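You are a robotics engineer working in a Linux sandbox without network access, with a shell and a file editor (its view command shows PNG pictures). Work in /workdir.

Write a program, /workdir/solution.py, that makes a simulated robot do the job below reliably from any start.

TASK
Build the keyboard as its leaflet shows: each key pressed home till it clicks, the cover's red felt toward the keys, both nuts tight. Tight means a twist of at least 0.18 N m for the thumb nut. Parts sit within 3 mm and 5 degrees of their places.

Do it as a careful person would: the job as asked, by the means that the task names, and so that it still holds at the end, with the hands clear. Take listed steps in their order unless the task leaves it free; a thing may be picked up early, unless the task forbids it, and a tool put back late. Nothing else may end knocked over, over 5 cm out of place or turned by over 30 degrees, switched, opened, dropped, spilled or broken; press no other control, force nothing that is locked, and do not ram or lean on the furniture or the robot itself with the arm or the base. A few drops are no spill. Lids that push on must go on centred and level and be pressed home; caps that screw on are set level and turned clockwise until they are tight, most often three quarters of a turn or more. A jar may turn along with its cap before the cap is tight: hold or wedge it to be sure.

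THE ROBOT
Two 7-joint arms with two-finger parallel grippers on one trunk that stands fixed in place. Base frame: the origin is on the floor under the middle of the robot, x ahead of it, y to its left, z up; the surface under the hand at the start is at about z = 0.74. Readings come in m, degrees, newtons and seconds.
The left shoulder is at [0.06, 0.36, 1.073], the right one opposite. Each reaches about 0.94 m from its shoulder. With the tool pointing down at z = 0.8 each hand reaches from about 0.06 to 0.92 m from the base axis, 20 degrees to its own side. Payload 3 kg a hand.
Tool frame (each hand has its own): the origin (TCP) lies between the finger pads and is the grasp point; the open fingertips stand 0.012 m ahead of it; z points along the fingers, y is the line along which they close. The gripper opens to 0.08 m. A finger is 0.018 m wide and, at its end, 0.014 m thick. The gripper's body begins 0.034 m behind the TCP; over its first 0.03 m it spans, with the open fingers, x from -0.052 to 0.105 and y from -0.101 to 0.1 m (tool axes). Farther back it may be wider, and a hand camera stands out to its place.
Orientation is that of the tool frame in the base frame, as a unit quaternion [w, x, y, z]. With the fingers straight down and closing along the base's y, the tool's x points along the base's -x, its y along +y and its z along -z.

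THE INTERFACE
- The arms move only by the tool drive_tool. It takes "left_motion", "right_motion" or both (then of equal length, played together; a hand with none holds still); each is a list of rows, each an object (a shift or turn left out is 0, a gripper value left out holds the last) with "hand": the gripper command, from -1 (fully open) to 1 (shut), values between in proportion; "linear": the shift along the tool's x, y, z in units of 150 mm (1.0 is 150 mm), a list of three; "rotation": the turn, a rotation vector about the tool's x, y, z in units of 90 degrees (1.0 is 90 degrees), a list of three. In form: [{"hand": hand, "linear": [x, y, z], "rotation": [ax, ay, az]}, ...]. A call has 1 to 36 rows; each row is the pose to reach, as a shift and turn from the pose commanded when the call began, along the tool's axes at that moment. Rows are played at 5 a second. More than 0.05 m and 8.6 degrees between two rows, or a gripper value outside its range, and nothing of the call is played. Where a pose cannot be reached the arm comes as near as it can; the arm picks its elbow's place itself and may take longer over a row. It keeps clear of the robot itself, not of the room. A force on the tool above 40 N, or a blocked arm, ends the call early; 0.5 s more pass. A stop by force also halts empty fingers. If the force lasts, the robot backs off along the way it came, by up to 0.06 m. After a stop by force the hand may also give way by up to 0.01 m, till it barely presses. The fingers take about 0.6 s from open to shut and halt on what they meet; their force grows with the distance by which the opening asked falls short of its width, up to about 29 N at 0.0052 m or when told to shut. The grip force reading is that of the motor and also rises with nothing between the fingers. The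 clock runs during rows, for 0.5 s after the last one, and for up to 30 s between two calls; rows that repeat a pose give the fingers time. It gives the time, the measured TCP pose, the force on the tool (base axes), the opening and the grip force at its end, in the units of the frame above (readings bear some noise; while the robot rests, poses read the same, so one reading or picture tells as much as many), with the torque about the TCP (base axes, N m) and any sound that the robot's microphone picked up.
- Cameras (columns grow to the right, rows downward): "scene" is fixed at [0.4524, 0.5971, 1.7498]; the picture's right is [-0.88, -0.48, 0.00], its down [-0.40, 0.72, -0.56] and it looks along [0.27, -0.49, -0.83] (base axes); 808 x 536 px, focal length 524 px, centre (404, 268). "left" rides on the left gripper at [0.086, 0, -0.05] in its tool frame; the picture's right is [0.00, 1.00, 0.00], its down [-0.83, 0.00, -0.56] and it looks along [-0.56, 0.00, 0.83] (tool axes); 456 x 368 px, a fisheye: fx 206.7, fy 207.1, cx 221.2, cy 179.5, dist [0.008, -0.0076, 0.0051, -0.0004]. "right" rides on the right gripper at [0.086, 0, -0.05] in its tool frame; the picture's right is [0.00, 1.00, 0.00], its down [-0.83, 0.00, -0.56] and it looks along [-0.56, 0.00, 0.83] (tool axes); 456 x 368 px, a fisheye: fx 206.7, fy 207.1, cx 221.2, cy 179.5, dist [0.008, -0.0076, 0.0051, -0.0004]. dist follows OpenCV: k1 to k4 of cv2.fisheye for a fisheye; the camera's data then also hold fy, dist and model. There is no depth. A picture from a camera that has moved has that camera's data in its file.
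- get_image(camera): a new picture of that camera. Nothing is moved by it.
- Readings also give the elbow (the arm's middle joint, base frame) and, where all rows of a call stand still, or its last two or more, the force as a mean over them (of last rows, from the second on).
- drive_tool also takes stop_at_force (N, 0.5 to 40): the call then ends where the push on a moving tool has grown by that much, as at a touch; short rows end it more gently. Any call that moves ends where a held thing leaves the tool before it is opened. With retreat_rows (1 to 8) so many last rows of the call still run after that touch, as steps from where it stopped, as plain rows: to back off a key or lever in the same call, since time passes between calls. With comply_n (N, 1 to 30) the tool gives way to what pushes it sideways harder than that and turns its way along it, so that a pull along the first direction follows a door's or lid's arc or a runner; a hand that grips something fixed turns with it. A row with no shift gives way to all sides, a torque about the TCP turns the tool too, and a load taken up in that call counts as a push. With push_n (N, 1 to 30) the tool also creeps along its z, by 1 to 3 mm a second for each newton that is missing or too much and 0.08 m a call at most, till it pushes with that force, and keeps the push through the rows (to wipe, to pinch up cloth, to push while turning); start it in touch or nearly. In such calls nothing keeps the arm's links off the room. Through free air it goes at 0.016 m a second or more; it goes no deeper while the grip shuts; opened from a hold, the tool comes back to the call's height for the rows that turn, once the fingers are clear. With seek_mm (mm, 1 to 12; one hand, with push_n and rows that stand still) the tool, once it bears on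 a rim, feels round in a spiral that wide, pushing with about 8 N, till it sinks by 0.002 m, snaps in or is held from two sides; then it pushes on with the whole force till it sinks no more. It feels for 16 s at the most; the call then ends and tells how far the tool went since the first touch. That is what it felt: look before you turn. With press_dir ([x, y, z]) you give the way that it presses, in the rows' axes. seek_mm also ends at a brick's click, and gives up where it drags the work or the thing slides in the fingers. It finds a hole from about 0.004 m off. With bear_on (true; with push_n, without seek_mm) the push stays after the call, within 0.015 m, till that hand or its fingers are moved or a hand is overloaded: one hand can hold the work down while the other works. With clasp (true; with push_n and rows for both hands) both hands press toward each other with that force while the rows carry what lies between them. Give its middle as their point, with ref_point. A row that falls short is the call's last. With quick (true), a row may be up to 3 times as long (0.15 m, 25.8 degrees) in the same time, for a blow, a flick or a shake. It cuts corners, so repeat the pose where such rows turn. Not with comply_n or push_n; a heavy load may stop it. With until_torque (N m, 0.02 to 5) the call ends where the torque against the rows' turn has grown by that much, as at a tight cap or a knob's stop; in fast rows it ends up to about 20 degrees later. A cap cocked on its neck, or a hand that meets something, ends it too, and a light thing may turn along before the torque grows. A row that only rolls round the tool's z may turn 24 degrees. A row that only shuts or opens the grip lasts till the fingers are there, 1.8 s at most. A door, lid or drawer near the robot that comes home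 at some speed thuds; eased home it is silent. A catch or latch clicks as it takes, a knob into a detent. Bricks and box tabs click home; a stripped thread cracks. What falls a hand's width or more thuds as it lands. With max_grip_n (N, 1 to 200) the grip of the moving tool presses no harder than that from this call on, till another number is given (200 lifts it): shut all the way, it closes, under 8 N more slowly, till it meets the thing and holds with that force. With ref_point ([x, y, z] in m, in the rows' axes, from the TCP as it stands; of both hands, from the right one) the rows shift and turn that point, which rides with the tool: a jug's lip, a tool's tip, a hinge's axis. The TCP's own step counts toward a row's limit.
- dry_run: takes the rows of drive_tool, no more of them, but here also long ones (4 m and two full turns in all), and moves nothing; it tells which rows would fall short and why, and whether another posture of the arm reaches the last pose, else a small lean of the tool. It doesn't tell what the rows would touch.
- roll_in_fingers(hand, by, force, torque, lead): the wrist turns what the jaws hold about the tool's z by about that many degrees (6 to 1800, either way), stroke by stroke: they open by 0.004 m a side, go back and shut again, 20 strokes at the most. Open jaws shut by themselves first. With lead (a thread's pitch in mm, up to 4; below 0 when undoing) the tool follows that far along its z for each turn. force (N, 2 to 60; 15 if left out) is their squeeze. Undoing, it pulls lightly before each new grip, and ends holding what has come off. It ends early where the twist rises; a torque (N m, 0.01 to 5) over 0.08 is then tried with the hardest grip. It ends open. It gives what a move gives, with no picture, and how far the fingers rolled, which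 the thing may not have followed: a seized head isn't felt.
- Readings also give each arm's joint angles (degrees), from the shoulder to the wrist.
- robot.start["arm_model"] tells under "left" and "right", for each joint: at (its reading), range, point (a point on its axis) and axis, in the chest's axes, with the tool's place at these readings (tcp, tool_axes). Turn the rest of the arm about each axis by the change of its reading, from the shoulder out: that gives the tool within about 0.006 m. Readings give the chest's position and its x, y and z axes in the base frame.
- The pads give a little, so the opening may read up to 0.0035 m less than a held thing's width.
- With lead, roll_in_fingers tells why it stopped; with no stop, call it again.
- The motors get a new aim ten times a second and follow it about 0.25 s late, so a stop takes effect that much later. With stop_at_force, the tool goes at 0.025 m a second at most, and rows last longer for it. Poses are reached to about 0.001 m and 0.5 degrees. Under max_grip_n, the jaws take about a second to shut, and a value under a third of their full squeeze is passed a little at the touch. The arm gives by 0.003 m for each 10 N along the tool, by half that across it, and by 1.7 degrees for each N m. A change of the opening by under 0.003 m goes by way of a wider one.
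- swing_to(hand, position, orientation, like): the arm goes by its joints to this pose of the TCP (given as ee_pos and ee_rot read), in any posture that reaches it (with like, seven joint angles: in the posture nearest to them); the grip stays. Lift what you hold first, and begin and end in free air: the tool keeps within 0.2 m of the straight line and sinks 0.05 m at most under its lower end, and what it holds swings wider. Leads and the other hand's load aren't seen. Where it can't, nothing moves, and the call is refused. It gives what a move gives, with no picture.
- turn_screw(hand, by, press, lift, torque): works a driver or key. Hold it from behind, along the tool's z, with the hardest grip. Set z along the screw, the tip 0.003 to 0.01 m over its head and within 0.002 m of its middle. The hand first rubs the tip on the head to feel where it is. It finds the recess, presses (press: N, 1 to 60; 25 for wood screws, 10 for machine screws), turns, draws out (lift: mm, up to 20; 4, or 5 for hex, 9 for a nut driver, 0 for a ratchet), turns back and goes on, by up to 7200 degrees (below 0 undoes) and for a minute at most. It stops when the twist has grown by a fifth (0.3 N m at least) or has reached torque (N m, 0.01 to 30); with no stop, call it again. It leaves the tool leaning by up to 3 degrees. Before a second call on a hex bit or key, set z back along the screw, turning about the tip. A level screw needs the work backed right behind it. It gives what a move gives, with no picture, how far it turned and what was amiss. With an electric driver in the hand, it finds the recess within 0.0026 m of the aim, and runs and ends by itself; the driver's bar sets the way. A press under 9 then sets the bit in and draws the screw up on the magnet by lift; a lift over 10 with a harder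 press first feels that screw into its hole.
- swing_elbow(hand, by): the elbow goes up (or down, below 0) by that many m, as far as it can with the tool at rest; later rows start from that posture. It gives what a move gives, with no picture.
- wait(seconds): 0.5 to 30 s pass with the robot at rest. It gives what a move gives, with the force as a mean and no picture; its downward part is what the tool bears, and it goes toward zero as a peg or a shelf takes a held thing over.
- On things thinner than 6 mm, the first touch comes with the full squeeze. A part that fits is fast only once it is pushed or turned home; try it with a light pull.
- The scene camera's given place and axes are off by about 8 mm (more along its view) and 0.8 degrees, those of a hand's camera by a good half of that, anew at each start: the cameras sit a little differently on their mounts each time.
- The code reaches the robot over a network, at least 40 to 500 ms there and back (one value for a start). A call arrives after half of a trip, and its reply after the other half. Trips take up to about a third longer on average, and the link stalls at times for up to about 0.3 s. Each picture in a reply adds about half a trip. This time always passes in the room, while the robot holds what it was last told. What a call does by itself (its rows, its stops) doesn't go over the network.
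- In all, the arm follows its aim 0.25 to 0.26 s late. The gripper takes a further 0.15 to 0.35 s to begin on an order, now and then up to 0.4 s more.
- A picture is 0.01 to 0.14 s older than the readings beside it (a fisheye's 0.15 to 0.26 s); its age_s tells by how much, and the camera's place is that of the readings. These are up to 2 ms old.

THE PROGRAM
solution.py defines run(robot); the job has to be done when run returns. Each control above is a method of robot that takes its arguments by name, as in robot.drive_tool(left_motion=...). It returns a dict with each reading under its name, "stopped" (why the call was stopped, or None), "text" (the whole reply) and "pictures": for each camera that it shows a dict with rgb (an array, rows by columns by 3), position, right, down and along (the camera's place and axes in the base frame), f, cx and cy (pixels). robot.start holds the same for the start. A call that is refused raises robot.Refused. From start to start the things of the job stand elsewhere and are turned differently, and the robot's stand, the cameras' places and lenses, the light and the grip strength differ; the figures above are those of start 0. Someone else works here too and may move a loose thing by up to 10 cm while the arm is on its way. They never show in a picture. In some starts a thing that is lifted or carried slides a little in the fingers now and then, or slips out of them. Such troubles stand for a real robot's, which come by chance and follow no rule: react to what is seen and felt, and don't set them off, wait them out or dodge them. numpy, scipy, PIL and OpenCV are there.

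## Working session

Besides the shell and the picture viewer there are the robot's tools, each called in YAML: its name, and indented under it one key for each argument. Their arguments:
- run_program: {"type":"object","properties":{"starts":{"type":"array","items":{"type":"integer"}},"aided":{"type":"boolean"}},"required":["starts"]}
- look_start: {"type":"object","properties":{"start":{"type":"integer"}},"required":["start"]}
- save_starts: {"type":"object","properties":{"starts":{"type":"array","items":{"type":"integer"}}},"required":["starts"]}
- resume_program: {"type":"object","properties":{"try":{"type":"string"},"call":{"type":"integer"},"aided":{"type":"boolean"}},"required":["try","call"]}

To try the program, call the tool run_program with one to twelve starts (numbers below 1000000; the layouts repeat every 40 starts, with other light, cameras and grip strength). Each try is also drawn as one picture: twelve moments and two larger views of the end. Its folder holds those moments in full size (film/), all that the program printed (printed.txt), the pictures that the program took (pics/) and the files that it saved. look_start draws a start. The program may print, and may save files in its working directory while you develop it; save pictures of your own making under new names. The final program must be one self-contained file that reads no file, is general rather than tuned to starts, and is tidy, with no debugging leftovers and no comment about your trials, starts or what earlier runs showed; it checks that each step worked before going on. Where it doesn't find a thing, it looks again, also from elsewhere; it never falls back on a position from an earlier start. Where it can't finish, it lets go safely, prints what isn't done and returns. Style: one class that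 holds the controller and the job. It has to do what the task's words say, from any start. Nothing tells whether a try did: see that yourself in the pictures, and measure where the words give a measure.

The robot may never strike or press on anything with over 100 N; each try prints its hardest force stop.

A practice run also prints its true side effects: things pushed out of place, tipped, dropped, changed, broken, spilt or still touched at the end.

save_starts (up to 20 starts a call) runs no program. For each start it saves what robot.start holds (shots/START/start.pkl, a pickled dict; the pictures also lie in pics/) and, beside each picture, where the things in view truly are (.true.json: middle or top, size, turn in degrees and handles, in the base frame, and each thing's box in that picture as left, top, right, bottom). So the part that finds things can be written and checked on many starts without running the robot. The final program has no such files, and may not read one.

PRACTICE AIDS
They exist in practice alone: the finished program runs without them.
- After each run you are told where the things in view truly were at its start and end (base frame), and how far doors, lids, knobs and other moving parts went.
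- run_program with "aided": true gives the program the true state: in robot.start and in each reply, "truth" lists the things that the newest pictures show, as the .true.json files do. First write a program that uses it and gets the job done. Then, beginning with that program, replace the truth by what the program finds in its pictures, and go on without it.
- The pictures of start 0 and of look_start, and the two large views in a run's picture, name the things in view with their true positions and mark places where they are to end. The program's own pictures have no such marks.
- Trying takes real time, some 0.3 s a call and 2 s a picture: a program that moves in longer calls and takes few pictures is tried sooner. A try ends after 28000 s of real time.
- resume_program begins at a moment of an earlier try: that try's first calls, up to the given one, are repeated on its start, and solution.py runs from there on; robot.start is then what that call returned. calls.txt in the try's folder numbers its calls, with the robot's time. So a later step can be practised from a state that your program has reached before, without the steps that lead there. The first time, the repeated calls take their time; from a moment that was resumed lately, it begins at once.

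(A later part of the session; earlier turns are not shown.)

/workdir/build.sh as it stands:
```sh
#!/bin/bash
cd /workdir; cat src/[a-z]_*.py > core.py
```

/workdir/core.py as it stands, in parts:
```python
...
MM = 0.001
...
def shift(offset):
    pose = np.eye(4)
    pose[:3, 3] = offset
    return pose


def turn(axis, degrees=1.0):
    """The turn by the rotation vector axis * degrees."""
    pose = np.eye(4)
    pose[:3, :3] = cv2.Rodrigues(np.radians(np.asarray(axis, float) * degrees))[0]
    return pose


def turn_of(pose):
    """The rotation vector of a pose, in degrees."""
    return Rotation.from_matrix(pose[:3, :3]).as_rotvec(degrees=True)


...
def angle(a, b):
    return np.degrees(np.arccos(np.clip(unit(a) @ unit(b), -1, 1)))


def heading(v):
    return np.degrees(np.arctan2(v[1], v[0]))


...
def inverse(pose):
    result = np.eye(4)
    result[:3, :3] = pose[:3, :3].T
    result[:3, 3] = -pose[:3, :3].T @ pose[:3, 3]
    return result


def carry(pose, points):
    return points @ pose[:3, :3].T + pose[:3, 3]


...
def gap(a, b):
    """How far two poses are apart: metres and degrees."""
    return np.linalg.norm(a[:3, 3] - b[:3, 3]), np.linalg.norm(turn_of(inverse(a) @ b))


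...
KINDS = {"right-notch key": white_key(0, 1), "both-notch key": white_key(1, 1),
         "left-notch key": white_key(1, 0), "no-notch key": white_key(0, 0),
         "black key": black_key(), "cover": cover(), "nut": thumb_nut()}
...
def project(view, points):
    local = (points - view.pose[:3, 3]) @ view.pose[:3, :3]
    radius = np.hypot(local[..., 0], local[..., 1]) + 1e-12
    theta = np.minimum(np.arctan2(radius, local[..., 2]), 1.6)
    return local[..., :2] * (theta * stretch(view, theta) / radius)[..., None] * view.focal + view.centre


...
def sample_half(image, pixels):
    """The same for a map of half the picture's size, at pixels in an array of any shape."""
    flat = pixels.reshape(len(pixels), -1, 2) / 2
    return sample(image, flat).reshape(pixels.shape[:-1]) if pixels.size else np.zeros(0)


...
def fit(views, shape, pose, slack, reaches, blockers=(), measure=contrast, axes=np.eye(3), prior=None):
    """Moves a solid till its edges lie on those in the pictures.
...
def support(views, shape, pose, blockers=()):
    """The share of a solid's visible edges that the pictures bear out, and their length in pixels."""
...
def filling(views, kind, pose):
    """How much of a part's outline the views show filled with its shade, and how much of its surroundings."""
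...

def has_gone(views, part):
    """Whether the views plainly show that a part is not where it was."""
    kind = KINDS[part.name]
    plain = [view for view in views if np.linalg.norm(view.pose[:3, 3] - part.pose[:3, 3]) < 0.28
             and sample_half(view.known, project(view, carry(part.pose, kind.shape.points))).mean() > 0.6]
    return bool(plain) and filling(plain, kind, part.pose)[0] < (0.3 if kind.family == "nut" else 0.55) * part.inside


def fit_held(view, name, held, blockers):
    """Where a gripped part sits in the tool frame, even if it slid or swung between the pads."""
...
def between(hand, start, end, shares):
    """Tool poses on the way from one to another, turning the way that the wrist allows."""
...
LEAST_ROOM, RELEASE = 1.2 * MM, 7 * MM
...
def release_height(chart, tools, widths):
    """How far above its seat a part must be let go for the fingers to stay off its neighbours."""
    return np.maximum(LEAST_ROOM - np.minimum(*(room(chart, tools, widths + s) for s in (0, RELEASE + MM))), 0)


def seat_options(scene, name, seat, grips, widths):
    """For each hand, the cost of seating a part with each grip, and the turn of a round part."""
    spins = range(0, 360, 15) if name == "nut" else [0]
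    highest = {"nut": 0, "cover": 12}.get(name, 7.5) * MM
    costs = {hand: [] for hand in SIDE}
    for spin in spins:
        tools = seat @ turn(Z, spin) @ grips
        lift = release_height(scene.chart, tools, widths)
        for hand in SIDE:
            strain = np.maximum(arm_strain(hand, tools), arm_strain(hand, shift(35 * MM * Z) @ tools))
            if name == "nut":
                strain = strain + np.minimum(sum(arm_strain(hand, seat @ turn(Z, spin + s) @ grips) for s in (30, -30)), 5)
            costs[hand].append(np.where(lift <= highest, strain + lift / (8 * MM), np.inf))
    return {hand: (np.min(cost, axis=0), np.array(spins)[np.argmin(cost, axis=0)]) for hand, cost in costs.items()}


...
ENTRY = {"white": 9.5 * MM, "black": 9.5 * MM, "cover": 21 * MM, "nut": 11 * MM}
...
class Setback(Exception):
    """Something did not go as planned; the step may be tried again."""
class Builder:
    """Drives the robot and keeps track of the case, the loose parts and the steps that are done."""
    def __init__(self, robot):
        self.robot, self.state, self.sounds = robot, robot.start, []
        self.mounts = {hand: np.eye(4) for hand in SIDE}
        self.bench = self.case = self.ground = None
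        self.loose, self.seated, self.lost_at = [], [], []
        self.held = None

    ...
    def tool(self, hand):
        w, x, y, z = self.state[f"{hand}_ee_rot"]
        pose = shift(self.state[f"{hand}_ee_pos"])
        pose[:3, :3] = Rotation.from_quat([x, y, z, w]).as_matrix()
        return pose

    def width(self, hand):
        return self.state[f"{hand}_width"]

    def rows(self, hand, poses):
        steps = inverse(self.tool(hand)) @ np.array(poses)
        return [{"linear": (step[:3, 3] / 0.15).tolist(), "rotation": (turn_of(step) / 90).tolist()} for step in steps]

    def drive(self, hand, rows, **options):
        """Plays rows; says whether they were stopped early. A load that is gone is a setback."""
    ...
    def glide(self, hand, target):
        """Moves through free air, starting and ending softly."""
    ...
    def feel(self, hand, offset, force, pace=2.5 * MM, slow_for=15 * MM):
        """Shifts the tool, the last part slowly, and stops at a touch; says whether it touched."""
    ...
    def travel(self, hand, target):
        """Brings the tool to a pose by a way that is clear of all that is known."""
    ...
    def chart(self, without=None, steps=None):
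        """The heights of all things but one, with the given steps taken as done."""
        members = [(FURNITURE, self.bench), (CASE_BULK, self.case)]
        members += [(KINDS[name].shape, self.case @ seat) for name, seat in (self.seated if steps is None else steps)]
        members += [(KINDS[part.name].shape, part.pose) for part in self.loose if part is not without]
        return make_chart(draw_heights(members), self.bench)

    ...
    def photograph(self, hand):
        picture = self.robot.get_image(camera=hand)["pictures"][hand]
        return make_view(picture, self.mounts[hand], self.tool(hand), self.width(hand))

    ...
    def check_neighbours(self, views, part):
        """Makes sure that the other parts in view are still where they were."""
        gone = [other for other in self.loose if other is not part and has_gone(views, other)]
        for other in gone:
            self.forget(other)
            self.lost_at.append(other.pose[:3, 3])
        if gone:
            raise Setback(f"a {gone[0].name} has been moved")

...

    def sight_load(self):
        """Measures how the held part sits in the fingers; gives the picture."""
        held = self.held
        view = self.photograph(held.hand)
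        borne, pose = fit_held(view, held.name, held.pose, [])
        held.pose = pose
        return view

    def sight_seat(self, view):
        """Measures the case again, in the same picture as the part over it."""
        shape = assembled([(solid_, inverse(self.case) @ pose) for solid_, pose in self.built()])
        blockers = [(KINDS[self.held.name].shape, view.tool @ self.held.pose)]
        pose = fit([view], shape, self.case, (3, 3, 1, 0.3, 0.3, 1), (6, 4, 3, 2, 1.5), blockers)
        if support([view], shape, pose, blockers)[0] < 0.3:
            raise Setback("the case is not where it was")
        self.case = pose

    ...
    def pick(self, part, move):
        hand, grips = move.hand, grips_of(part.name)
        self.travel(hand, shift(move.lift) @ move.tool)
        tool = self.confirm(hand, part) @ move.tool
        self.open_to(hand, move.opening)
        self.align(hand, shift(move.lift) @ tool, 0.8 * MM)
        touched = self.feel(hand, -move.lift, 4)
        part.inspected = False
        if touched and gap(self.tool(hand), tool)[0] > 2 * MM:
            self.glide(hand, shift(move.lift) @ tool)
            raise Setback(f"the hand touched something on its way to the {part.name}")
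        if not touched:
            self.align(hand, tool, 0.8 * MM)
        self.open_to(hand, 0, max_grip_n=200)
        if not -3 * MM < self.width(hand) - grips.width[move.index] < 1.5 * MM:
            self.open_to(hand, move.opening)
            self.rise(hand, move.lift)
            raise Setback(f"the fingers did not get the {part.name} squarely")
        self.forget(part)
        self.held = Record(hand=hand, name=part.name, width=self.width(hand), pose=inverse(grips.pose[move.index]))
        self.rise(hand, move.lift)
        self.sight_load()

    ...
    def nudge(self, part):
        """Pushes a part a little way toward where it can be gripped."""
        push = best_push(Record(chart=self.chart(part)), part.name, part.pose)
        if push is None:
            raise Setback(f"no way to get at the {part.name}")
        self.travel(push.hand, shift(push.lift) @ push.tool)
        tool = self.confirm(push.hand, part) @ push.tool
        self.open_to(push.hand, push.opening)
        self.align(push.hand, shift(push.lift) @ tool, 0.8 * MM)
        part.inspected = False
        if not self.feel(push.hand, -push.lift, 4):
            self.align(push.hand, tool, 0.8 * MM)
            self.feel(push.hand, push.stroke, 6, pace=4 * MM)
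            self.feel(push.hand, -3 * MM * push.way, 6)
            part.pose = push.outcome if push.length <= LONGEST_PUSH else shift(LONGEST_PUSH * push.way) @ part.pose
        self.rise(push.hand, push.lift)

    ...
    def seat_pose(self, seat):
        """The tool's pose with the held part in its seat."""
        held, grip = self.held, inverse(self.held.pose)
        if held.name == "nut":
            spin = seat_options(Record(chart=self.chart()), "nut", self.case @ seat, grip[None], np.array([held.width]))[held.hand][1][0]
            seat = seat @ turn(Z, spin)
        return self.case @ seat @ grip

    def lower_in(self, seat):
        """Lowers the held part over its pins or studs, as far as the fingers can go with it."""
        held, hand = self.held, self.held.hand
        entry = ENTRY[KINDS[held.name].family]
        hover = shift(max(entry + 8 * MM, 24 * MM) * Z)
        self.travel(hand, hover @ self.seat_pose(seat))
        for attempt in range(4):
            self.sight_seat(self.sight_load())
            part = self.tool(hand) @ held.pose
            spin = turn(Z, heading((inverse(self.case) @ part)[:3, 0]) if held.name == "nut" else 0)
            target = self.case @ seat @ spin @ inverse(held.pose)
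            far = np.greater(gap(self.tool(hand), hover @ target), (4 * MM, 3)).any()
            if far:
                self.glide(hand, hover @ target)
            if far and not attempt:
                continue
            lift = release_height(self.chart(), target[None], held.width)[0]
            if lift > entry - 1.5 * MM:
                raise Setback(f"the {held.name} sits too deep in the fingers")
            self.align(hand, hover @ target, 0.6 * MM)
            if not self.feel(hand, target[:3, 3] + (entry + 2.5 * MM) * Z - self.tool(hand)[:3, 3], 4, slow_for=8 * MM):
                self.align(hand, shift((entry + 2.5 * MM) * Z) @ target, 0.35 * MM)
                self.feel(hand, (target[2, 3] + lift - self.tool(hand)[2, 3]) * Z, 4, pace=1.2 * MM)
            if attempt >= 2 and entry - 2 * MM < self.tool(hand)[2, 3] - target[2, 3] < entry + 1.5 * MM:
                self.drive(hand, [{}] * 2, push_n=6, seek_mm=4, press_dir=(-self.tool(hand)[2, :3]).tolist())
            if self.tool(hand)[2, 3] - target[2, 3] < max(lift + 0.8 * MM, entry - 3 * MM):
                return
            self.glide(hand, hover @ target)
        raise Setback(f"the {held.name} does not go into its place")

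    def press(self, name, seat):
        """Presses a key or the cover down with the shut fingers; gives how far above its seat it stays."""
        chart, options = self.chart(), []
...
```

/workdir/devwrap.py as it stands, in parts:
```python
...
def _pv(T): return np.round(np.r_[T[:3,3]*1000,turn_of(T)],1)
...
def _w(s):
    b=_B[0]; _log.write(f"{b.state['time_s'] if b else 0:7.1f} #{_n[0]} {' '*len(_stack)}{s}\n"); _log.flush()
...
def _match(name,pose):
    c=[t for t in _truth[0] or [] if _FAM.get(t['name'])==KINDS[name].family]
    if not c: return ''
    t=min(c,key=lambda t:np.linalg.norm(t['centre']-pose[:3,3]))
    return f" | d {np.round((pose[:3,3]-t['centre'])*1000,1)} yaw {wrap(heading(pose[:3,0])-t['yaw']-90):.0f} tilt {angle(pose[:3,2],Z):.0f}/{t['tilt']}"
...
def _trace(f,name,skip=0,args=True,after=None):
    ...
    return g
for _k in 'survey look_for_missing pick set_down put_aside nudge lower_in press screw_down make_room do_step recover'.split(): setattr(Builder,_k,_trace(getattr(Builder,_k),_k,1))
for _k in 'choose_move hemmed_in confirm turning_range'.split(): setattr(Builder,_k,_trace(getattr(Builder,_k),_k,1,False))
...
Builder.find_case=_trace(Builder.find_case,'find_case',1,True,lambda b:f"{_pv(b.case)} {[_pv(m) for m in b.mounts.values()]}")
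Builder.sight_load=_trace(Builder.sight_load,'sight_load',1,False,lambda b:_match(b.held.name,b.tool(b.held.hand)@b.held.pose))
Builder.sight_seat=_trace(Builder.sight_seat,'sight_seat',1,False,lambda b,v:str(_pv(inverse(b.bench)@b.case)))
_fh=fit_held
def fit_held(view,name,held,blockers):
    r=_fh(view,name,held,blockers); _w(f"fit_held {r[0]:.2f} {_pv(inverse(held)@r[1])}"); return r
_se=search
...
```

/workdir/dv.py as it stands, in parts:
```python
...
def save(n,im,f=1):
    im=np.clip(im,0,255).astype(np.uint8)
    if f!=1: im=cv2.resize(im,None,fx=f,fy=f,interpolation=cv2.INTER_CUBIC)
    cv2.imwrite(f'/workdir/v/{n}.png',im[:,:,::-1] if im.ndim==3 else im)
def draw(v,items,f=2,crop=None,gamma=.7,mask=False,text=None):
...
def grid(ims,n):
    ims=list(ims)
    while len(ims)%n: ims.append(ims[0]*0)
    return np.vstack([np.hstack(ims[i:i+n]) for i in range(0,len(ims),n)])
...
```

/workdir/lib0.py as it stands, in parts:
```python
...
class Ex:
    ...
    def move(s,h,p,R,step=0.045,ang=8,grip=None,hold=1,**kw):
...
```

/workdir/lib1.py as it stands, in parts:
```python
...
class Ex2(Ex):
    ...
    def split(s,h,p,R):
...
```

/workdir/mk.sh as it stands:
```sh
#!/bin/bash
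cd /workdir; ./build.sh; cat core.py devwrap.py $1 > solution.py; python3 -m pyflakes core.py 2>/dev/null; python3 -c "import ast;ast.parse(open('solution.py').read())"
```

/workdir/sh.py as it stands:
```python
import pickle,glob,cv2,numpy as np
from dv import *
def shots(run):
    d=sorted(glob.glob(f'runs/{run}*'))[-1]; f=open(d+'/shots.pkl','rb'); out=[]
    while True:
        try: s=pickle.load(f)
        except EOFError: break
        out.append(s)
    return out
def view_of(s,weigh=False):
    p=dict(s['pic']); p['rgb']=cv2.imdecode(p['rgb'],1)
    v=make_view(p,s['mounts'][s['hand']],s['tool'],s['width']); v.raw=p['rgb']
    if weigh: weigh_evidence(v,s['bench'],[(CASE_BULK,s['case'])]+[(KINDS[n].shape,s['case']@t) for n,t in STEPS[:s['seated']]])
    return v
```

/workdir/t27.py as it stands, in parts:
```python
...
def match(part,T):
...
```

```bash
cd /workdir; cat > ed.py <<'E'
import glob,sys
def rep(a,b,n=1):
    hits=[p for p in glob.glob('/workdir/src/*.py') if a in open(p).read()]
    tot=sum(open(p).read().count(a) for p in hits)
    assert tot==n,(tot,a[:80])
    for p in hits: s=open(p).read().replace(a,b); open(p,'w').write(s)
def func(name,text):
    """replace a whole function/method by name"""
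    import re
    for p in glob.glob('/workdir/src/*.py'):
        L=open(p).read().split('\n')
        for i,l in enumerate(L):
            m=re.match(r'( *)def '+name+r'\(',l)
            if m and len(m[1]) in (0,4):
                j=i+1
                while j<len(L) and (not L[j].strip() or L[j].startswith(m[1]+' ')): j+=1
                while not L[j-1].strip(): j-=1
                if not text.strip():
                    while j<len(L) and not L[j].strip(): j+=1
                L[i:j]=text.strip('\n').split('\n') if text.strip() else []; open(p,'w').write('\n'.join(L)); return
    raise KeyError(name)
E
python3 - <<'E'
from ed import *
func('has_gone','''
def has_gone(views, part):
    """Whether the views plainly show that a part is not where it was."""
    kind = KINDS[part.name]
    plain = [view for view in views if np.linalg.norm(view.pose[:3, 3] - part.pose[:3, 3]) < 0.28
             and sample_half(view.known, project(view, carry(part.pose, kind.shape.points))).mean() > 0.6]
    return (bool(plain) and filling(plain, kind, part.pose)[0] < 0.5 * part.inside
            and support(plain, kind.shape, part.pose)[0] < 0.25)
''')
func('fit_held','''
def fit_held(view, name, held, blockers=()):
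    """Where a gripped part sits in the tool frame, and whether it slid or swung between the pads."""
    shape, axes = KINDS[name].shape, view.tool[:3, :3]
    firm = fit([view], shape, view.tool @ held, (1.2, 0.3, 0.25, 0.4, 0.4, 0.5), (4, 3, 2, 1.5), blockers, axes=axes)
    found = [(support([view], shape, firm, blockers)[0] + 0.04, False, firm)]
    slide = held[:3, 0] * [1, 0, 1] if abs(held[1, 0]) < 0.5 else X
    for distance, swing in itertools.product((0, 3, -3, 7, -7, 12, -12), (0, 6, -6)):
        start = view.tool @ shift(distance * MM * slide) @ turn(Y, swing) @ held
        pose = fit([view], shape, start, (3, 0.4, 3, 0.7, 4, 0.7), (5, 4, 3, 2, 1.5), blockers, axes=axes)
        change = gap(pose, view.tool @ held)
        found.append((support([view], shape, pose, blockers)[0] - change[0] / 0.5 - change[1] / 400, True, pose))
    _, slid, pose = max(found, key=lambda each: each[0])
    return inverse(view.tool) @ pose, slid
''')
func('sight_load','''
    def sight_load(self):
        """Measures how the held part sits in the fingers; gives the picture."""
        held = self.held
        view = self.photograph(held.hand)
        held.pose, slid = fit_held(view, held.name, held.gripped)
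        if slid:
            held.gripped = held.pose
        return view
''')
rep("(3, 3, 1, 0.3, 0.3, 1), (6, 4, 3, 2, 1.5), blockers)","(3, 3, 0.25, 0.2, 0.2, 1), (6, 4, 3, 2, 1.5), blockers, prior=self.bench)")
func('align','''
    def align(self, hand, target, tolerance):
        """Takes out what is left between the tool and a near pose."""
        for _ in range(4):
            distance, degrees = gap(self.tool(hand), target)
            if distance < tolerance and degrees < tolerance / MM:
                return
            share = 0.7 if distance < 2 * MM else 1
            self.drive(hand, self.rows(hand, between(hand, self.tool(hand), target, [share] * 2)))
''')
rep('''        self.held = Record(hand=hand, name=part.name, width=self.width(hand), pose=inverse(grips.pose[move.index]))
''','''        miss = inverse(tool) @ self.tool(hand)
        pose = inverse(grips.pose[move.index] @ shift(miss[:3, 3] * [1, 0, 1]) @ turn(Y, turn_of(miss)[1]))
        self.held = Record(hand=hand, name=part.name, width=self.width(hand), pose=pose, gripped=pose)
''')
rep('''        gone = [other for other in self.loose if other is not part and has_gone(views, other)]
''','''        gone = [other for other in self.loose if other is not part and has_gone(views, other)
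                and all(gap(other.pose, pose)[0] > 4 * MM for pose in self.doubted)]
''')
rep('''            self.lost_at.append(other.pose[:3, 3])
''','''            self.doubted.append(other.pose)
            self.lost_at.append(other.pose[:3, 3])
''')
rep("self.loose, self.seated, self.lost_at = [], [], []","self.loose, self.seated, self.lost_at, self.doubted = [], [], [], []")
rep("self.align(hand, shift(move.lift) @ tool, 0.8 * MM)","self.align(hand, shift(move.lift) @ tool, 1.2 * MM)")
rep("self.align(push.hand, shift(push.lift) @ tool, 0.8 * MM)","self.align(push.hand, shift(push.lift) @ tool, 1.2 * MM)")
rep("return np.maximum(LEAST_ROOM - np.minimum(","return np.maximum(0.6 * MM - np.minimum(")
rep('"cover": 12}.get(name, 7.5)','"cover": 12}.get(name, 6.5)')
func('lower_in','''
    def lower_in(self, seat):
        """Lowers the held part over its pins or studs, as far as the fingers can go with it."""
        held, hand = self.held, self.held.hand
        entry = ENTRY[KINDS[held.name].family]
        hover = shift(max(entry + 8 * MM, 24 * MM) * Z)
        self.travel(hand, hover @ self.seat_pose(seat))
        for attempt in range(6):
            self.sight_seat(self.sight_load())
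            part = self.tool(hand) @ held.pose
            spin = turn(Z, heading((inverse(self.case) @ part)[:3, 0]) if held.name == "nut" else 0)
            target = self.case @ seat @ spin @ inverse(held.pose)
            far = np.greater(gap(self.tool(hand), hover @ target), (5 * MM, 3)).any()
            if far:
                self.glide(hand, hover @ target)
            if far and not attempt:
                continue
            lift = release_height(self.chart(), target[None], held.width)[0]
            if lift > entry - 1.5 * MM:
                raise Setback(f"the {held.name} sits too deep in the fingers")
            over = shift((entry + 2.5 * MM) * Z) @ target
            self.align(hand, hover @ target, 1.5 * MM)
            if not self.feel(hand, over[:3, 3] - self.tool(hand)[:3, 3], 4, slow_for=8 * MM):
                self.align(hand, over, 0.7 * MM)
                self.feel(hand, target[:3, 3] + lift * Z - self.tool(hand)[:3, 3], 4, pace=1.2 * MM)
            if attempt >= 2 and entry - 1.8 * MM < self.tool(hand)[2, 3] - target[2, 3] < entry + 1.5 * MM:
                self.drive(hand, [{}] * 2, push_n=6, seek_mm=4, press_dir=(-self.tool(hand)[2, :3]).tolist())
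            if self.tool(hand)[2, 3] - target[2, 3] < max(lift + 0.4 * MM, entry - 1.8 * MM):
                return
            self.glide(hand, hover @ target)
        raise Setback(f"the {held.name} does not go into its place")
''')
s=open('devwrap.py').read()
s=s.replace('''def fit_held(view,name,held,blockers):
    r=_fh(view,name,held,blockers); _w(f"fit_held {r[0]:.2f} {_pv(inverse(held)@r[1])}"); return r''','''def fit_held(view,name,held,*a):
    r=_fh(view,name,held,*a); _w(f"fit_held {'SLID' if r[1] else ''} {support([view],KINDS[name].shape,view.tool@r[0])[0]:.2f} {_pv(inverse(held)@r[0])}{_match(name,view.tool@r[0])}"); return r''')
s=s.replace("Builder.sight_load=_trace(Builder.sight_load,'sight_load',1,False,lambda b:_match(b.held.name,b.tool(b.held.hand)@b.held.pose))\n","")
open('devwrap.py','w').write(s)
E
./mk.sh
```

```text
(no output)
```

run_program:
  starts: [3,5]
  aided: true

```text
start 3: the program ran to its end; ended at 2118 s after 1462 calls; force stops 0; side effects: none; picture: runs/015_start3/film.png
truly, at the start (base frame, m): hinge cover middle [0.497, -0.12, 0.757], turned 2.0 degrees; white piano key middle [0.741, 0.492, 0.749], turned 125.0 degrees; white piano key middle [0.487, 0.33, 0.759], turned -84.0 degrees; white piano key middle [0.567, 0.472, 0.757], turned -31.0 degrees; white piano key middle [0.595, 0.227, 0.761], turned -93.0 degrees; white piano key middle [0.75, 0.395, 0.761], turned -87.0 degrees; white piano key middle [0.801, 0.303, 0.761], turned 124.0 degrees; white piano key middle [0.75, 0.227, 0.761], turned -93.0 degrees; white piano key middle [0.523, 0.09, 0.761], turned -23.0 degrees; black piano key middle [0.78, -0.247, 0.767], turned 144.0 degrees; black piano key middle [0.737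, -0.376, 0.755], turned 124.0 degrees; black piano key middle [0.564, -0.215, 0.767], turned 95.0 degrees; black piano key middle [0.796, -0.066, 0.767], turned 19.0 degrees; black piano key middle [0.76, -0.31, 0.767], turned -88.0 degrees; thumb nut middle [0.525, -0.042, 0.758], turned -137.0 degrees; thumb nut middle [0.643, -0.383, 0.746], turned -138.0 degrees
truly, at the end (base frame, m): hinge cover middle [0.496, -0.12, 0.757], turned 2.0 degrees; white piano key middle [0.66, 0.04, 0.775], turned -90.0 degrees; white piano key middle [0.659, 0.016, 0.775], turned -90.0 degrees; white piano key middle [0.659, -0.031, 0.775], turned -90.0 degrees; white piano key middle [0.66, 0.11, 0.775], turned -90.0 degrees; white piano key middle [0.659, -0.007, 0.775], turned -90.0 degrees; white piano key middle [0.66, 0.087, 0.775], turned -90.0 degrees; white piano key middle [0.66, 0.063, 0.775], turned -90.0 degrees; white piano key middle [0.659, -0.054, 0.775], turned -90.0 degrees; black piano key middle [0.681, 0.028, 0.781], turned -90.0 degrees; black piano key middle [0.601, -0.193, 0.767], turned -179.0 degrees; black piano key middle [0.681, 0.075, 0.781], turned -90.0 degrees; black piano key middle [0.681, 0.099, 0.781], turned -90.0 degrees; black piano key middle [0.681, 0.005, 0.781], turned -91.0 degrees; thumb nut middle [0.525, -0.042, 0.758], turned -137.0 degrees; thumb nut middle [0.643, -0.383, 0.746], turned -138.0 degrees
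Setback: the black key does not go into its place
Setback: the black key does not go into its place
Setback: the black key does not go into its place
Setback: the black key does not go into its place
Setback: the black key does not go into its place
Setback: the black key left the fingers
Setback: the black key does not go into its place
Setback: the black key does not go into its place
Setback: the black key does not go into its place
Setback: the black key does not go into its place
Setback: the black key does not go into its place
Setback: the black key does not go into its place
Setback: the black key does not go into its place
Setback: the black key does not go into its place
Setback: the black key sits too deep in the fingers
Setback: the black key left the fingers
Setback: no black key was found
Setback: the black key sits too deep in the fingers
Setback: the black key does not go into its place
Setback: the black key sits too deep in the fingers
Setback: the black key does not go into its place
Setback: the black key does not go into its place
Stopped: gave up on the black key. Not done: black key, cover, nut, nut.

start 5: the program ran to its end; ended at 1735 s after 1137 calls; force stops 0; side effects: none; picture: runs/015_start5/film.png
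truly, at the start (base frame, m): hinge cover middle [0.495, -0.122, 0.755], turned 93.0 degrees; white piano key middle [0.794, 0.177, 0.761], turned -3.0 degrees; white piano key middle [0.453, 0.192, 0.756], turned 92.0 degrees; white piano key middle [0.595, 0.445, 0.761], turned -87.0 degrees; white piano key middle [0.522, 0.28, 0.761], turned -167.0 degrees; white piano key middle [0.572, 0.558, 0.75], turned 75.0 degrees; white piano key middle [0.713, 0.519, 0.757], turned 176.0 degrees; white piano key middle [0.737, 0.34, 0.761], turned 147.0 degrees; white piano key middle [0.617, 0.336, 0.761], turned 174.0 degrees; black piano key middle [0.56, -0.238, 0.767], turned -166.0 degrees; black piano key middle [0.597, -0.076, 0.767], turned -44.0 degrees; black piano key middle [0.775, -0.189, 0.767], turned 92.0 degrees; black piano key middle [0.675, -0.336, 0.755], turned -68.0 degrees; black piano key middle [0.797, -0.339, 0.755], turned -94.0 degrees; thumb nut middle [0.681, -0.209, 0.758], turned 125.0 degrees; thumb nut middle [0.792, 0.023, 0.758], turned 103.0 degrees
truly, at the end (base frame, m): hinge cover middle [0.729, 0.077, 0.79], turned -90.0 degrees; white piano key middle [0.66, 0.16, 0.775], turned -91.0 degrees; white piano key middle [0.659, 0.137, 0.775], turned -91.0 degrees; white piano key middle [0.658, 0.019, 0.775], turned -90.0 degrees; white piano key middle [0.659, 0.09, 0.775], turned -91.0 degrees; white piano key middle [0.659, 0.043, 0.775], turned -91.0 degrees; white piano key middle [0.659, 0.066, 0.775], turned -91.0 degrees; white piano key middle [0.659, 0.113, 0.775], turned -91.0 degrees; white piano key middle [0.658, -0.004, 0.775], turned -91.0 degrees; black piano key middle [0.68, 0.078, 0.781], turned -91.0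 degrees; black piano key middle [0.681, 0.148, 0.781], turned -91.0 degrees; black piano key middle [0.681, 0.125, 0.781], turned -91.0 degrees; black piano key middle [0.68, 0.054, 0.781], turned -90.0 degrees; black piano key middle [0.68, 0.031, 0.781], turned -91.0 degrees; thumb nut middle [0.736, 0.007, 0.801], turned -149.0 degrees; thumb nut middle [0.737, 0.147, 0.801], turned -59.0 degrees
Setback: the fingers did not get the right-notch key squarely
Setback: the right-notch key has been moved
Setback: the both-notch key sits too deep in the fingers
Setback: a cover has been moved
Setback: the both-notch key sits too deep in the fingers
Setback: the fingers did not get the no-notch key squarely
Setback: the no-notch key is no longer where it was
Setback: the fingers did not get the black key squarely
Setback: the black key is no longer where it was
Setback: the black key does not go into its place
```

View /workdir/runs/015_start5/film.png

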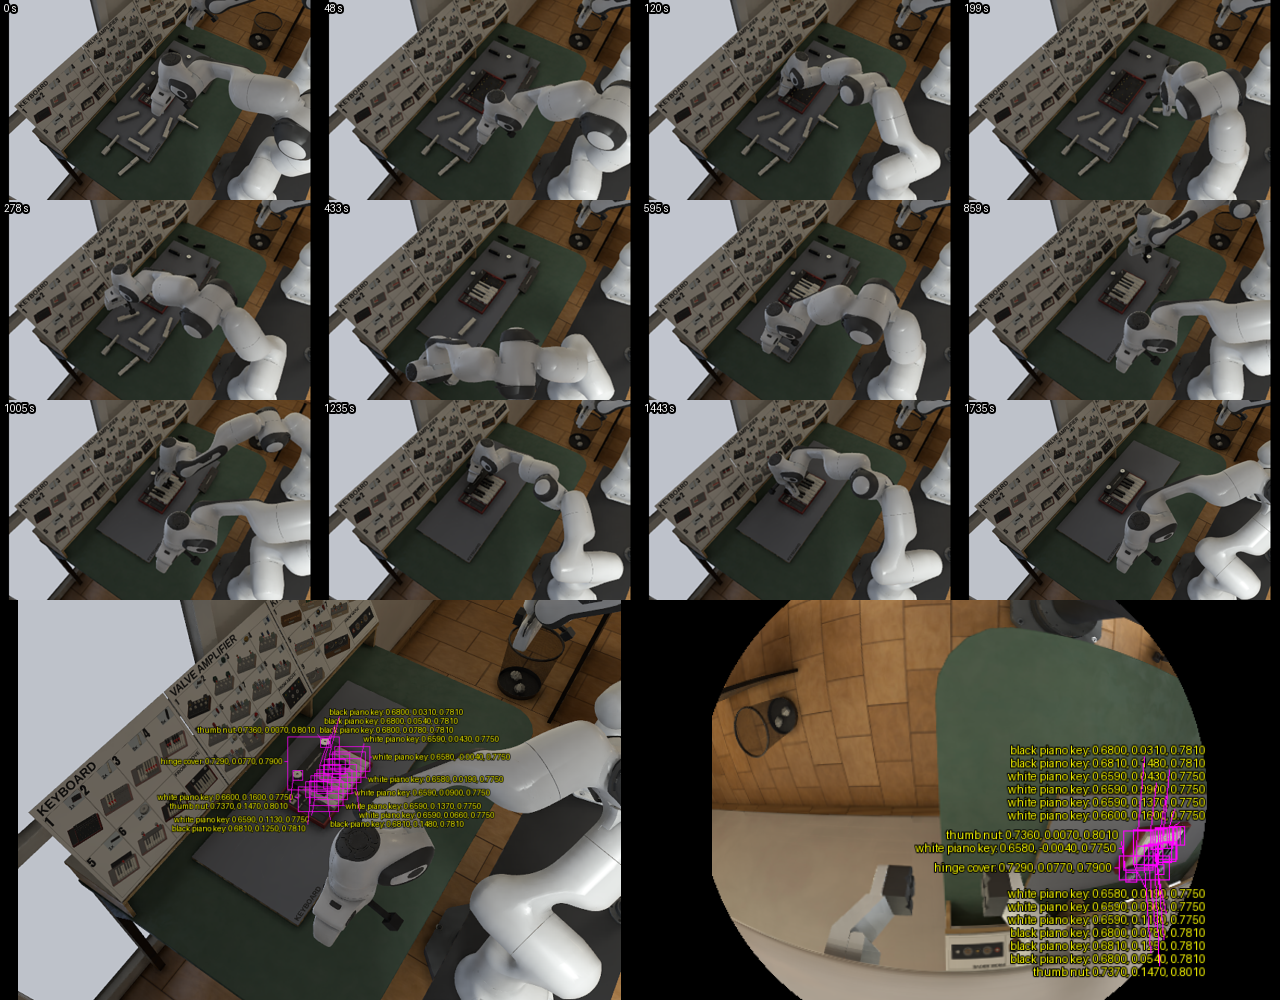

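```bash
cd /workdir; W=150 ./lg 015_start3 | grep -v "inspect\|choose_move\|sight_seat\|confirm\| pick " | awk '/do_step black/{f=1} f' | head -60
```

```text
 515.1 #345 do_step black key [21.5 70.5 15 0 0 0]
 543.4 #365 fit_held SLID 0.63 [-0.1 -3.6 -0.5 3.1 -0.2 -0.1] | d [2.7 1.4 -0.6] yaw 0 tilt 3/0
 543.4 #365 set_down [641.5 -171.9 767 0 0 -120] [641.5 -171.9 767 0 0 -120]
 550.0 #369 fit_held 0.51 [0 1.2 -0.3 0 0 0] | d [-1.7 1.4 -1.2] yaw 0 tilt 0/3
 554.8 #371  r 12 sf [644.1 -174.5 773.6] yaw 150 lean 11 F [0.5, -0.3, -0.1] M -0.01 w 76.5 STOP row 11 (right hand): force
 580.8 #389 fit_held SLID 0.84 [-0.4 0 -0.8 -0.1 0.6 -0.1] | d [0.5 0.3 -0.5] yaw 0 tilt 1/2
 580.8 #389 lower_in [21.5 70.5 15 0 0 0]
 585.7 #392 fit_held SLID 0.52 [1.7 -0.7 0.9 0.1 -1.4 -1.3] | d [0.8 -0.3 -0.4] yaw -1 tilt 1/2
 589.2 #394  r 6 sf [676.3 98.2 816.5] yaw -179 lean 1 F [0.0, 0.1, -0.4] M -0.03 w 10.4 STOP row 4 (right hand): force
 590.5 #396 fit_held SLID 0.72 [3.7 0.2 1.9 0 -1 0.2] | d [5.2 -0.1 1.3] yaw -1 tilt 1/2
 594.5 #398  r 6 sf [672.7 98.5 815.4] yaw -179 lean 2 F [0.3, 1.1, 0.4] M -0.03 w 10.4 STOP row 4 (right hand): force
 595.7 #400 fit_held SLID 0.72 [-4.5 -0.3 -1.3 0.1 0.3 -0.3] | d [0 -1 0.9] yaw -1 tilt 0/2
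 599.1 #402  r 6 sf [677.3 97.4 816.9] yaw -179 lean 1 F [-0.9, -0.1, 1.0] M 0.01 w 10.4 STOP row 4 (right hand): force
 600.3 #404 fit_held SLID 0.73 [0.7 -0.2 -0.4 0 0.8 -0.2] | d [0.6 -1.1 -0.3] yaw -1 tilt 1/2
 604.0 #406  r 6 sf [676 97.9 816.4] yaw -179 lean 1 F [0.2, -0.8, 0.1] M 0.02 w 10.4 STOP row 5 (right hand): force
 605.2 #408 fit_held SLID 0.73 [1.3 0.3 1.4 0.2 -6.1 0.4] | d [2.9 -0.9 1.6] yaw -1 tilt 6/1
 609.5 #410  r 6 sf [677.1 98.6 812.5] yaw -179 lean 7 F [0.2, 0.7, -0.3] M -0.04 w 10.4 STOP row 6 (right hand): force
 610.7 #412 fit_held SLID 0.75 [-3 -0.4 -2.3 -0.1 7.2 -0.3] | d [-0.9 -1 -1] yaw -1 tilt 7/7
 614.7 #414  r 6 sf [677.8 98.7 816.8] yaw -178 lean 0 F [0.1, 0.7, 0.9] M 0.02 w 10.4 STOP row 5 (right hand): force
 615.9 #415 SETBACK in lower_in: the black key does not go into its place
 615.9 #415 recover the black key does not go into its place
 615.9 #415 put_aside 
 615.9 #415 set_down [540.6 47.7 767 0 0 180] [540.6 47.7 767 0 0 180]
 623.7 #420 fit_held SLID 0.66 [-1.7 0.8 0 0 0.1 1.3] | d [2.2 -0.3 -1.3] yaw -1 tilt 0/1
 628.3 #422  r 12 sf [543.1 47.3 784.4] yaw 0 lean 0 F [-0.3, -0.2, -0.3] M 0.01 w 10.4 STOP row 10 (right hand): force
 630.9 #424 look_for_missing 
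 661.8 #445 fit_held SLID 0.67 [0.6 -0.1 -0.5 -0.1 1.6 0.2] | d [-0.9 -0.1 -0.7] yaw 1 tilt 2/1
 661.8 #445 lower_in [21.5 70.5 15 0 0 0]
 669.0 #449 fit_held SLID 0.64 [2 0 -1.7 -0.1 -1.9 0] | d [2.9 0.5 -1.9] yaw 0 tilt 2/2
 673.1 #451  l 6 sf [676.5 99.2 816.5] yaw 0 lean 0 F [-0.8, 0.0, 0.5] M 0.02 w 10.2 STOP row 6 (left hand): force
 674.3 #453 fit_held 0.68 [-0.4 0.1 0 0 0 -0.1] | d [2.2 0.3 -2.7] yaw 0 tilt 0/1
 677.5 #454  l 6 sf [675.6 98.6 816.7] yaw 0 lean 1 F [-0.1, 0.9, -0.1] M -0.03 w 10.2 STOP row 6 (left hand): force
 678.7 #456 fit_held 0.66 [-0.2 0 0 0 0 -0.1] | d [2.2 0 -2.8] yaw 0 tilt 0/0
 682.8 #458  l 6 sf [676.1 98.8 816.2] yaw 0 lean 1 F [-0.6, -0.3, 0.5] M -0.02 w 10.2 STOP row 6 (left hand): force
 684.0 #460 fit_held 0.67 [-0.2 0 0 0 0 -0.1] | d [2 -0.1 -2.7] yaw 0 tilt 0/1
 686.9 #461  l 6 sf [675 99.6 816.5] yaw 0 lean 1 F [0.1, -0.6, -0.6] M -0.03 w 10.2 STOP row 5 (left hand): force
 688.1 #463 fit_held 0.69 [0 0 0 0 0 -0.1] | d [2.5 0.3 -2.2] yaw 0 tilt 0/0
 692.2 #465  l 6 sf [675.1 97.8 816.4] yaw 0 lean 0 F [0.2, 1.1, 0.6] M 0.03 w 10.2 STOP row 6 (left hand): force
 693.4 #467 fit_held SLID 0.71 [-0.7 0 -0.3 -0.1 -0.3 -0.1] | d [1.5 0.3 -3] yaw 0 tilt 1/0
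 696.8 #468  l 6 sf [675.2 99.1 816.5] yaw 0 lean 0 F [0.1, -0.5, -1.0] M -0.02 w 10.2 STOP row 6 (left hand): force
 698.0 #469 SETBACK in lower_in: the black key does not go into its place
 698.0 #469 recover the black key does not go into its place
 698.0 #469 put_aside 
 698.0 #469 set_down [619.9 228 767 0 0 30] [619.9 228 767 0 0 30]
 702.5 #473 fit_held SLID 0.77 [0.7 -0.1 0.7 -0.1 -2 0.1] | d [2.5 1.5 -2.1] yaw -0 tilt 2/1
 706.7 #475  l 12 sf [614.5 224.8 786.4] yaw 30 lean 3 F [-1.2, 0.0, -0.2] M 0.0 w 10.2 STOP row 10 (left hand): force
 709.6 #477 look_for_missing 
 730.9 #494 fit_held SLID 0.58 [0.6 0 -0.3 0.1 -1.2 -0.1] | d [1.1 -0.1 -0.5] yaw 0 tilt 1/3
 730.9 #494 lower_in [21.5 70.5 15 0 0 0]
 736.3 #498 fit_held 0.57 [-0.5 -0.1 0 0 0 0.1] | d [0.3 -0.1 -0.7] yaw 1 tilt 0/2
 739.0 #499  l 6 sf [677.4 99.6 816.9] yaw 1 lean 1 F [0.3, 0.1, 1.1] M -0.02 w 10.0 STOP row 5 (left hand): force
 740.4 #501 fit_held 0.52 [-0.2 0 0 0 0 0] | d [1.2 0.2 -0.1] yaw -0 tilt 0/3
 749.5 #506  l 11 sf [678 98.8 805.1] yaw 0 lean 1 F [2.0, -3.1, 0.1] M -0.05 w 10.0 STOP row 8 (left hand): force
 751.9 #508 press black key [21.5 70.5 15 0 0 0]
 757.5 #511  l 11 sf [681.3 98.6 808] yaw 0 lean 0 F [-0.4, -0.5, 0.2] M 0.01 w 0.0 HEARD snap STOP row 11 (left hand): force
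 758.7 #512 press = -0.0003 
 758.7 #512 do_step black key [21.5 47 15 0 0 0]
 784.5 #529 fit_held 0.83 [-1.2 0.2 0 0 0 0.3] | d [1.7 0.6 -0.8] yaw 0 tilt 0/2
 784.5 #529 lower_in [21.5 47 15 0 0 0]
 791.2 #533 fit_held SLID 0.41 [1 -0.4 0.3 0 -0.6 -0.7] | d [1 -0.8 -0.2] yaw -1 tilt 1/2
```

```bash
cd /workdir; export OMP_NUM_THREADS=1 OPENBLAS_NUM_THREADS=1; cat > u2.py <<'E'
from sh import *
S={s['n']:s for s in shots(sys.argv[1])}
ims=[]
for n in map(int,sys.argv[2:]):
    s=S[n]; v=view_of(s); h=s['held']; k=KINDS[h.name]
    fam={'white':'white piano key','black':'black piano key','cover':'hinge cover','nut':'thumb nut'}[k.family]
    t=min([t for t in s['truth'] if t['name']==fam],key=lambda t:np.linalg.norm(t['centre']-s['tool'][:3,3]))
    P=fit_held(v,h.name,h.gripped)[0]
    ims.append(draw(v,[(k.shape,v.tool@P)],f=2,gamma=.5,crop=(v.tool[:3,3]+[0,0,-.02],105),text=str(n)))
save('a',grid(ims,3))
E
python3 u2.py 015_start3 389 392 396 445 453 498
```

```text
(no output)
```

View /workdir/v/a.png

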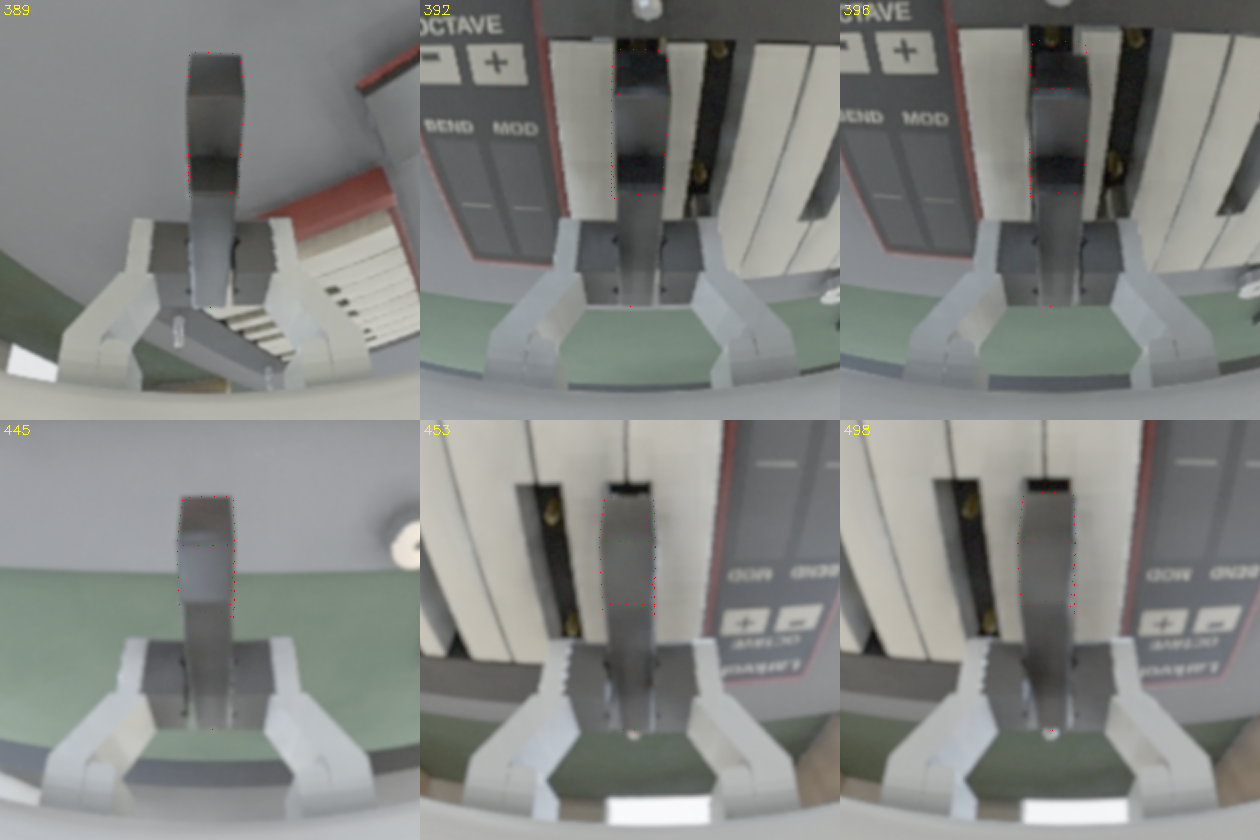

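```bash
cd /workdir; export OMP_NUM_THREADS=1 OPENBLAS_NUM_THREADS=1; cat >> sh.py <<'E'
FAM={'white':'white piano key','black':'black piano key','cover':'hinge cover','nut':'thumb nut'}
def held_truth(s):
    h=s['held']; c=(s['tool']@h.gripped)[:3,3]
    return min([t for t in s['truth'] if t['name']==FAM[KINDS[h.name].family]],key=lambda t:np.linalg.norm(t['centre']-c))
def holds(run):
    out=[]
    for s in shots(run):
        if s['held'] and 'sight_load' in s['stack']+['sight_load']:
            if 'pick' in s['stack']: out.append([])
            out[-1].append(s)
    return out
E
cat > u3.py <<'E'
from sh import *
for run in sys.argv[1:]:
  for H in holds(run):
    g=H[0]['held'].gripped; r=[]
    for s in H:
        t=held_truth(s); P=s['tool']@g; d=s['tool'][:3,:3].T@(t['centre']-P[:3,3])*1000
        r.append('(%.0f %.0f %.0f|%.0f)'%(*d,t['tilt']-angle(P[:3,2],Z)))
    print(H[0]['n'],H[0]['held'].name[:5],' '.join(r).replace('-0','0'))
E
python3 u3.py 015_start5 015_start3 | head -48
```

```text
103 right (4 0 -3|1) (5 0 0|4)
129 right (0 0 -1|0) (0 0 0|0)
158 both- (0 0 0|0) (0 0 0|0)
189 left- (0 0 0|0) (0 0 -1|1)
222 right (0 0 0|0) (-1 0 0|0)
251 both- (0 1 0|0) (-2 1 -1|0)
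283 both- (-1 -1 -1|0) (-1 0 -1|0)
307 both- (-1 0 -1|0) (0 0 -1|2) (0 0 -2|1)
340 both- (0 0 -1|0) (-1 0 0|0) (-1 0 0|-1)
369 both- (0 0 -1|1) (-1 0 -1|0)
399 left- (0 0 0|0) (0 0 -1|0)
459 no-no (-1 0 0|0) (-1 1 0|0)
490 black (2 0 0|0) (1 0 0|0)
547 black (1 0 -1|2) (1 0 0|1)
569 black (0 -1 -1|3) (0 0 0|2) (1 -1 0|1) (-1 0 -2|-6)
607 black (0 -1 0|1) (0 0 -1|1) (0 0 0|0) (0 0 0|1) (-1 -1 -1|0) (0 0 0|1)
652 black (-2 0 0|1) (-1 0 0|1) (-1 0 0|1) (-2 1 0|1) (-2 0 -1|1) (-1 0 0|1) (-1 0 0|1) (-1 0 0|0)
698 black (0 0 0|1) (1 0 0|0)
729 black (-1 -1 0|0) (-1 0 0|0) (-1 0 0|0) (-2 0 1|0) (-1 0 0|0) (-1 0 0|0)
779 cover (1 0 -1|9) (1 0 0|10)
816 nut (0 0 0|0) (0 0 0|1) (0 0 0|1) (0 0 0|0)
964 nut (-2 0 0|0) (-2 1 0|1)
77 right (1 0 0|0) (1 0 0|0)
108 both- (0 0 0|0) (0 0 2|-3)
135 both- (0 0 0|0) (1 0 1|0)
167 left- (1 0 1|0) (0 0 0|0)
198 right (0 0 1|0) (0 -1 2|0)
230 both- (0 0 0|-1) (0 1 0|1)
261 both- (0 0 1|0) (0 0 0|0)
297 left- (1 0 0|0) (1 0 -1|0) (1 0 0|0)
329 no-no (0 0 0|1) (0 1 2|1)
365 black (-1 -1 0|0) (0 0 -1|0)
389 black (0 0 0|2) (0 0 0|2) (0 0 -1|1) (1 0 0|0) (1 0 0|0) (0 0 0|0) (1 0 0|0) (0 1 0|0)
445 black (0 0 0|1) (0 -1 0|0) (0 0 -1|1) (0 0 -1|0) (0 0 0|1) (0 0 0|0) (0 0 -1|0) (0 0 0|0)
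494 black (0 1 0|3) (0 0 0|1) (1 0 0|2)
529 black (1 -1 -1|2) (0 0 -1|2) (0 0 0|1) (0 0 0|1) (0 0 -1|1) (1 0 0|0) (0 0 0|0) (0 0 0|0)
581 black (0 0 0|1) (0 0 0|1) (0 0 0|1) (-1 0 0|0) (-1 1 1|1) (-1 0 0|0) (0 0 0|0) (0 1 0|0)
630 black (0 1 0|2) (0 1 0|2) (-1 0 0|0) (-1 1 0|0) (0 1 0|0) (0 0 -1|0) (0 0 0|0) (0 0 0|0)
676 black (1 0 0|1) (0 0 0|1) (0 0 0|1) (0 0 0|1) (0 0 0|1) (0 -1 0|0) (0 0 0|0)
729 black (1 0 -1|0) (1 0 -1|0)
753 black (-1 0 0|3) (-1 0 0|3) (-1 0 0|0) (-1 0 0|3) (0 0 0|2) (-1 0 0|2) (0 1 0|2)
800 black (0 0 1|1) (0 0 0|1)
828 black (0 0 0|1)
852 black (0 0 0|2) (-1 1 0|1) (0 1 0|1) (0 1 -1|2) (0 1 0|2) (0 0 1|1) (0 0 0|1) (-1 1 1|2)
899 black (-1 1 0|2) (-1 1 0|0) (0 0 0|0) (0 0 0|1) (0 1 1|0) (-1 1 1|1) (0 0 0|0) (0 0 0|0)
946 black (0 0 2|0) (0 1 2|0) (0 1 1|0) (-1 1 2|0) (-1 0 2|0) (0 0 2|-1) (0 0 1|-1) (0 0 1|-1)
993 black (0 1 0|2) (0 0 2|0) (0 0 2|0) (0 0 2|0) (0 1 2|-1) (0 0 2|1) (0 -1 2|2) (0 -1 2|2)
1039 black (10 1 0|4) (11 1 0|3) (11 1 0|4) (10 1 0|3) (10 0 0|3) (11 1 0|3) (11 0 0|3) (11 0 0|1)
```

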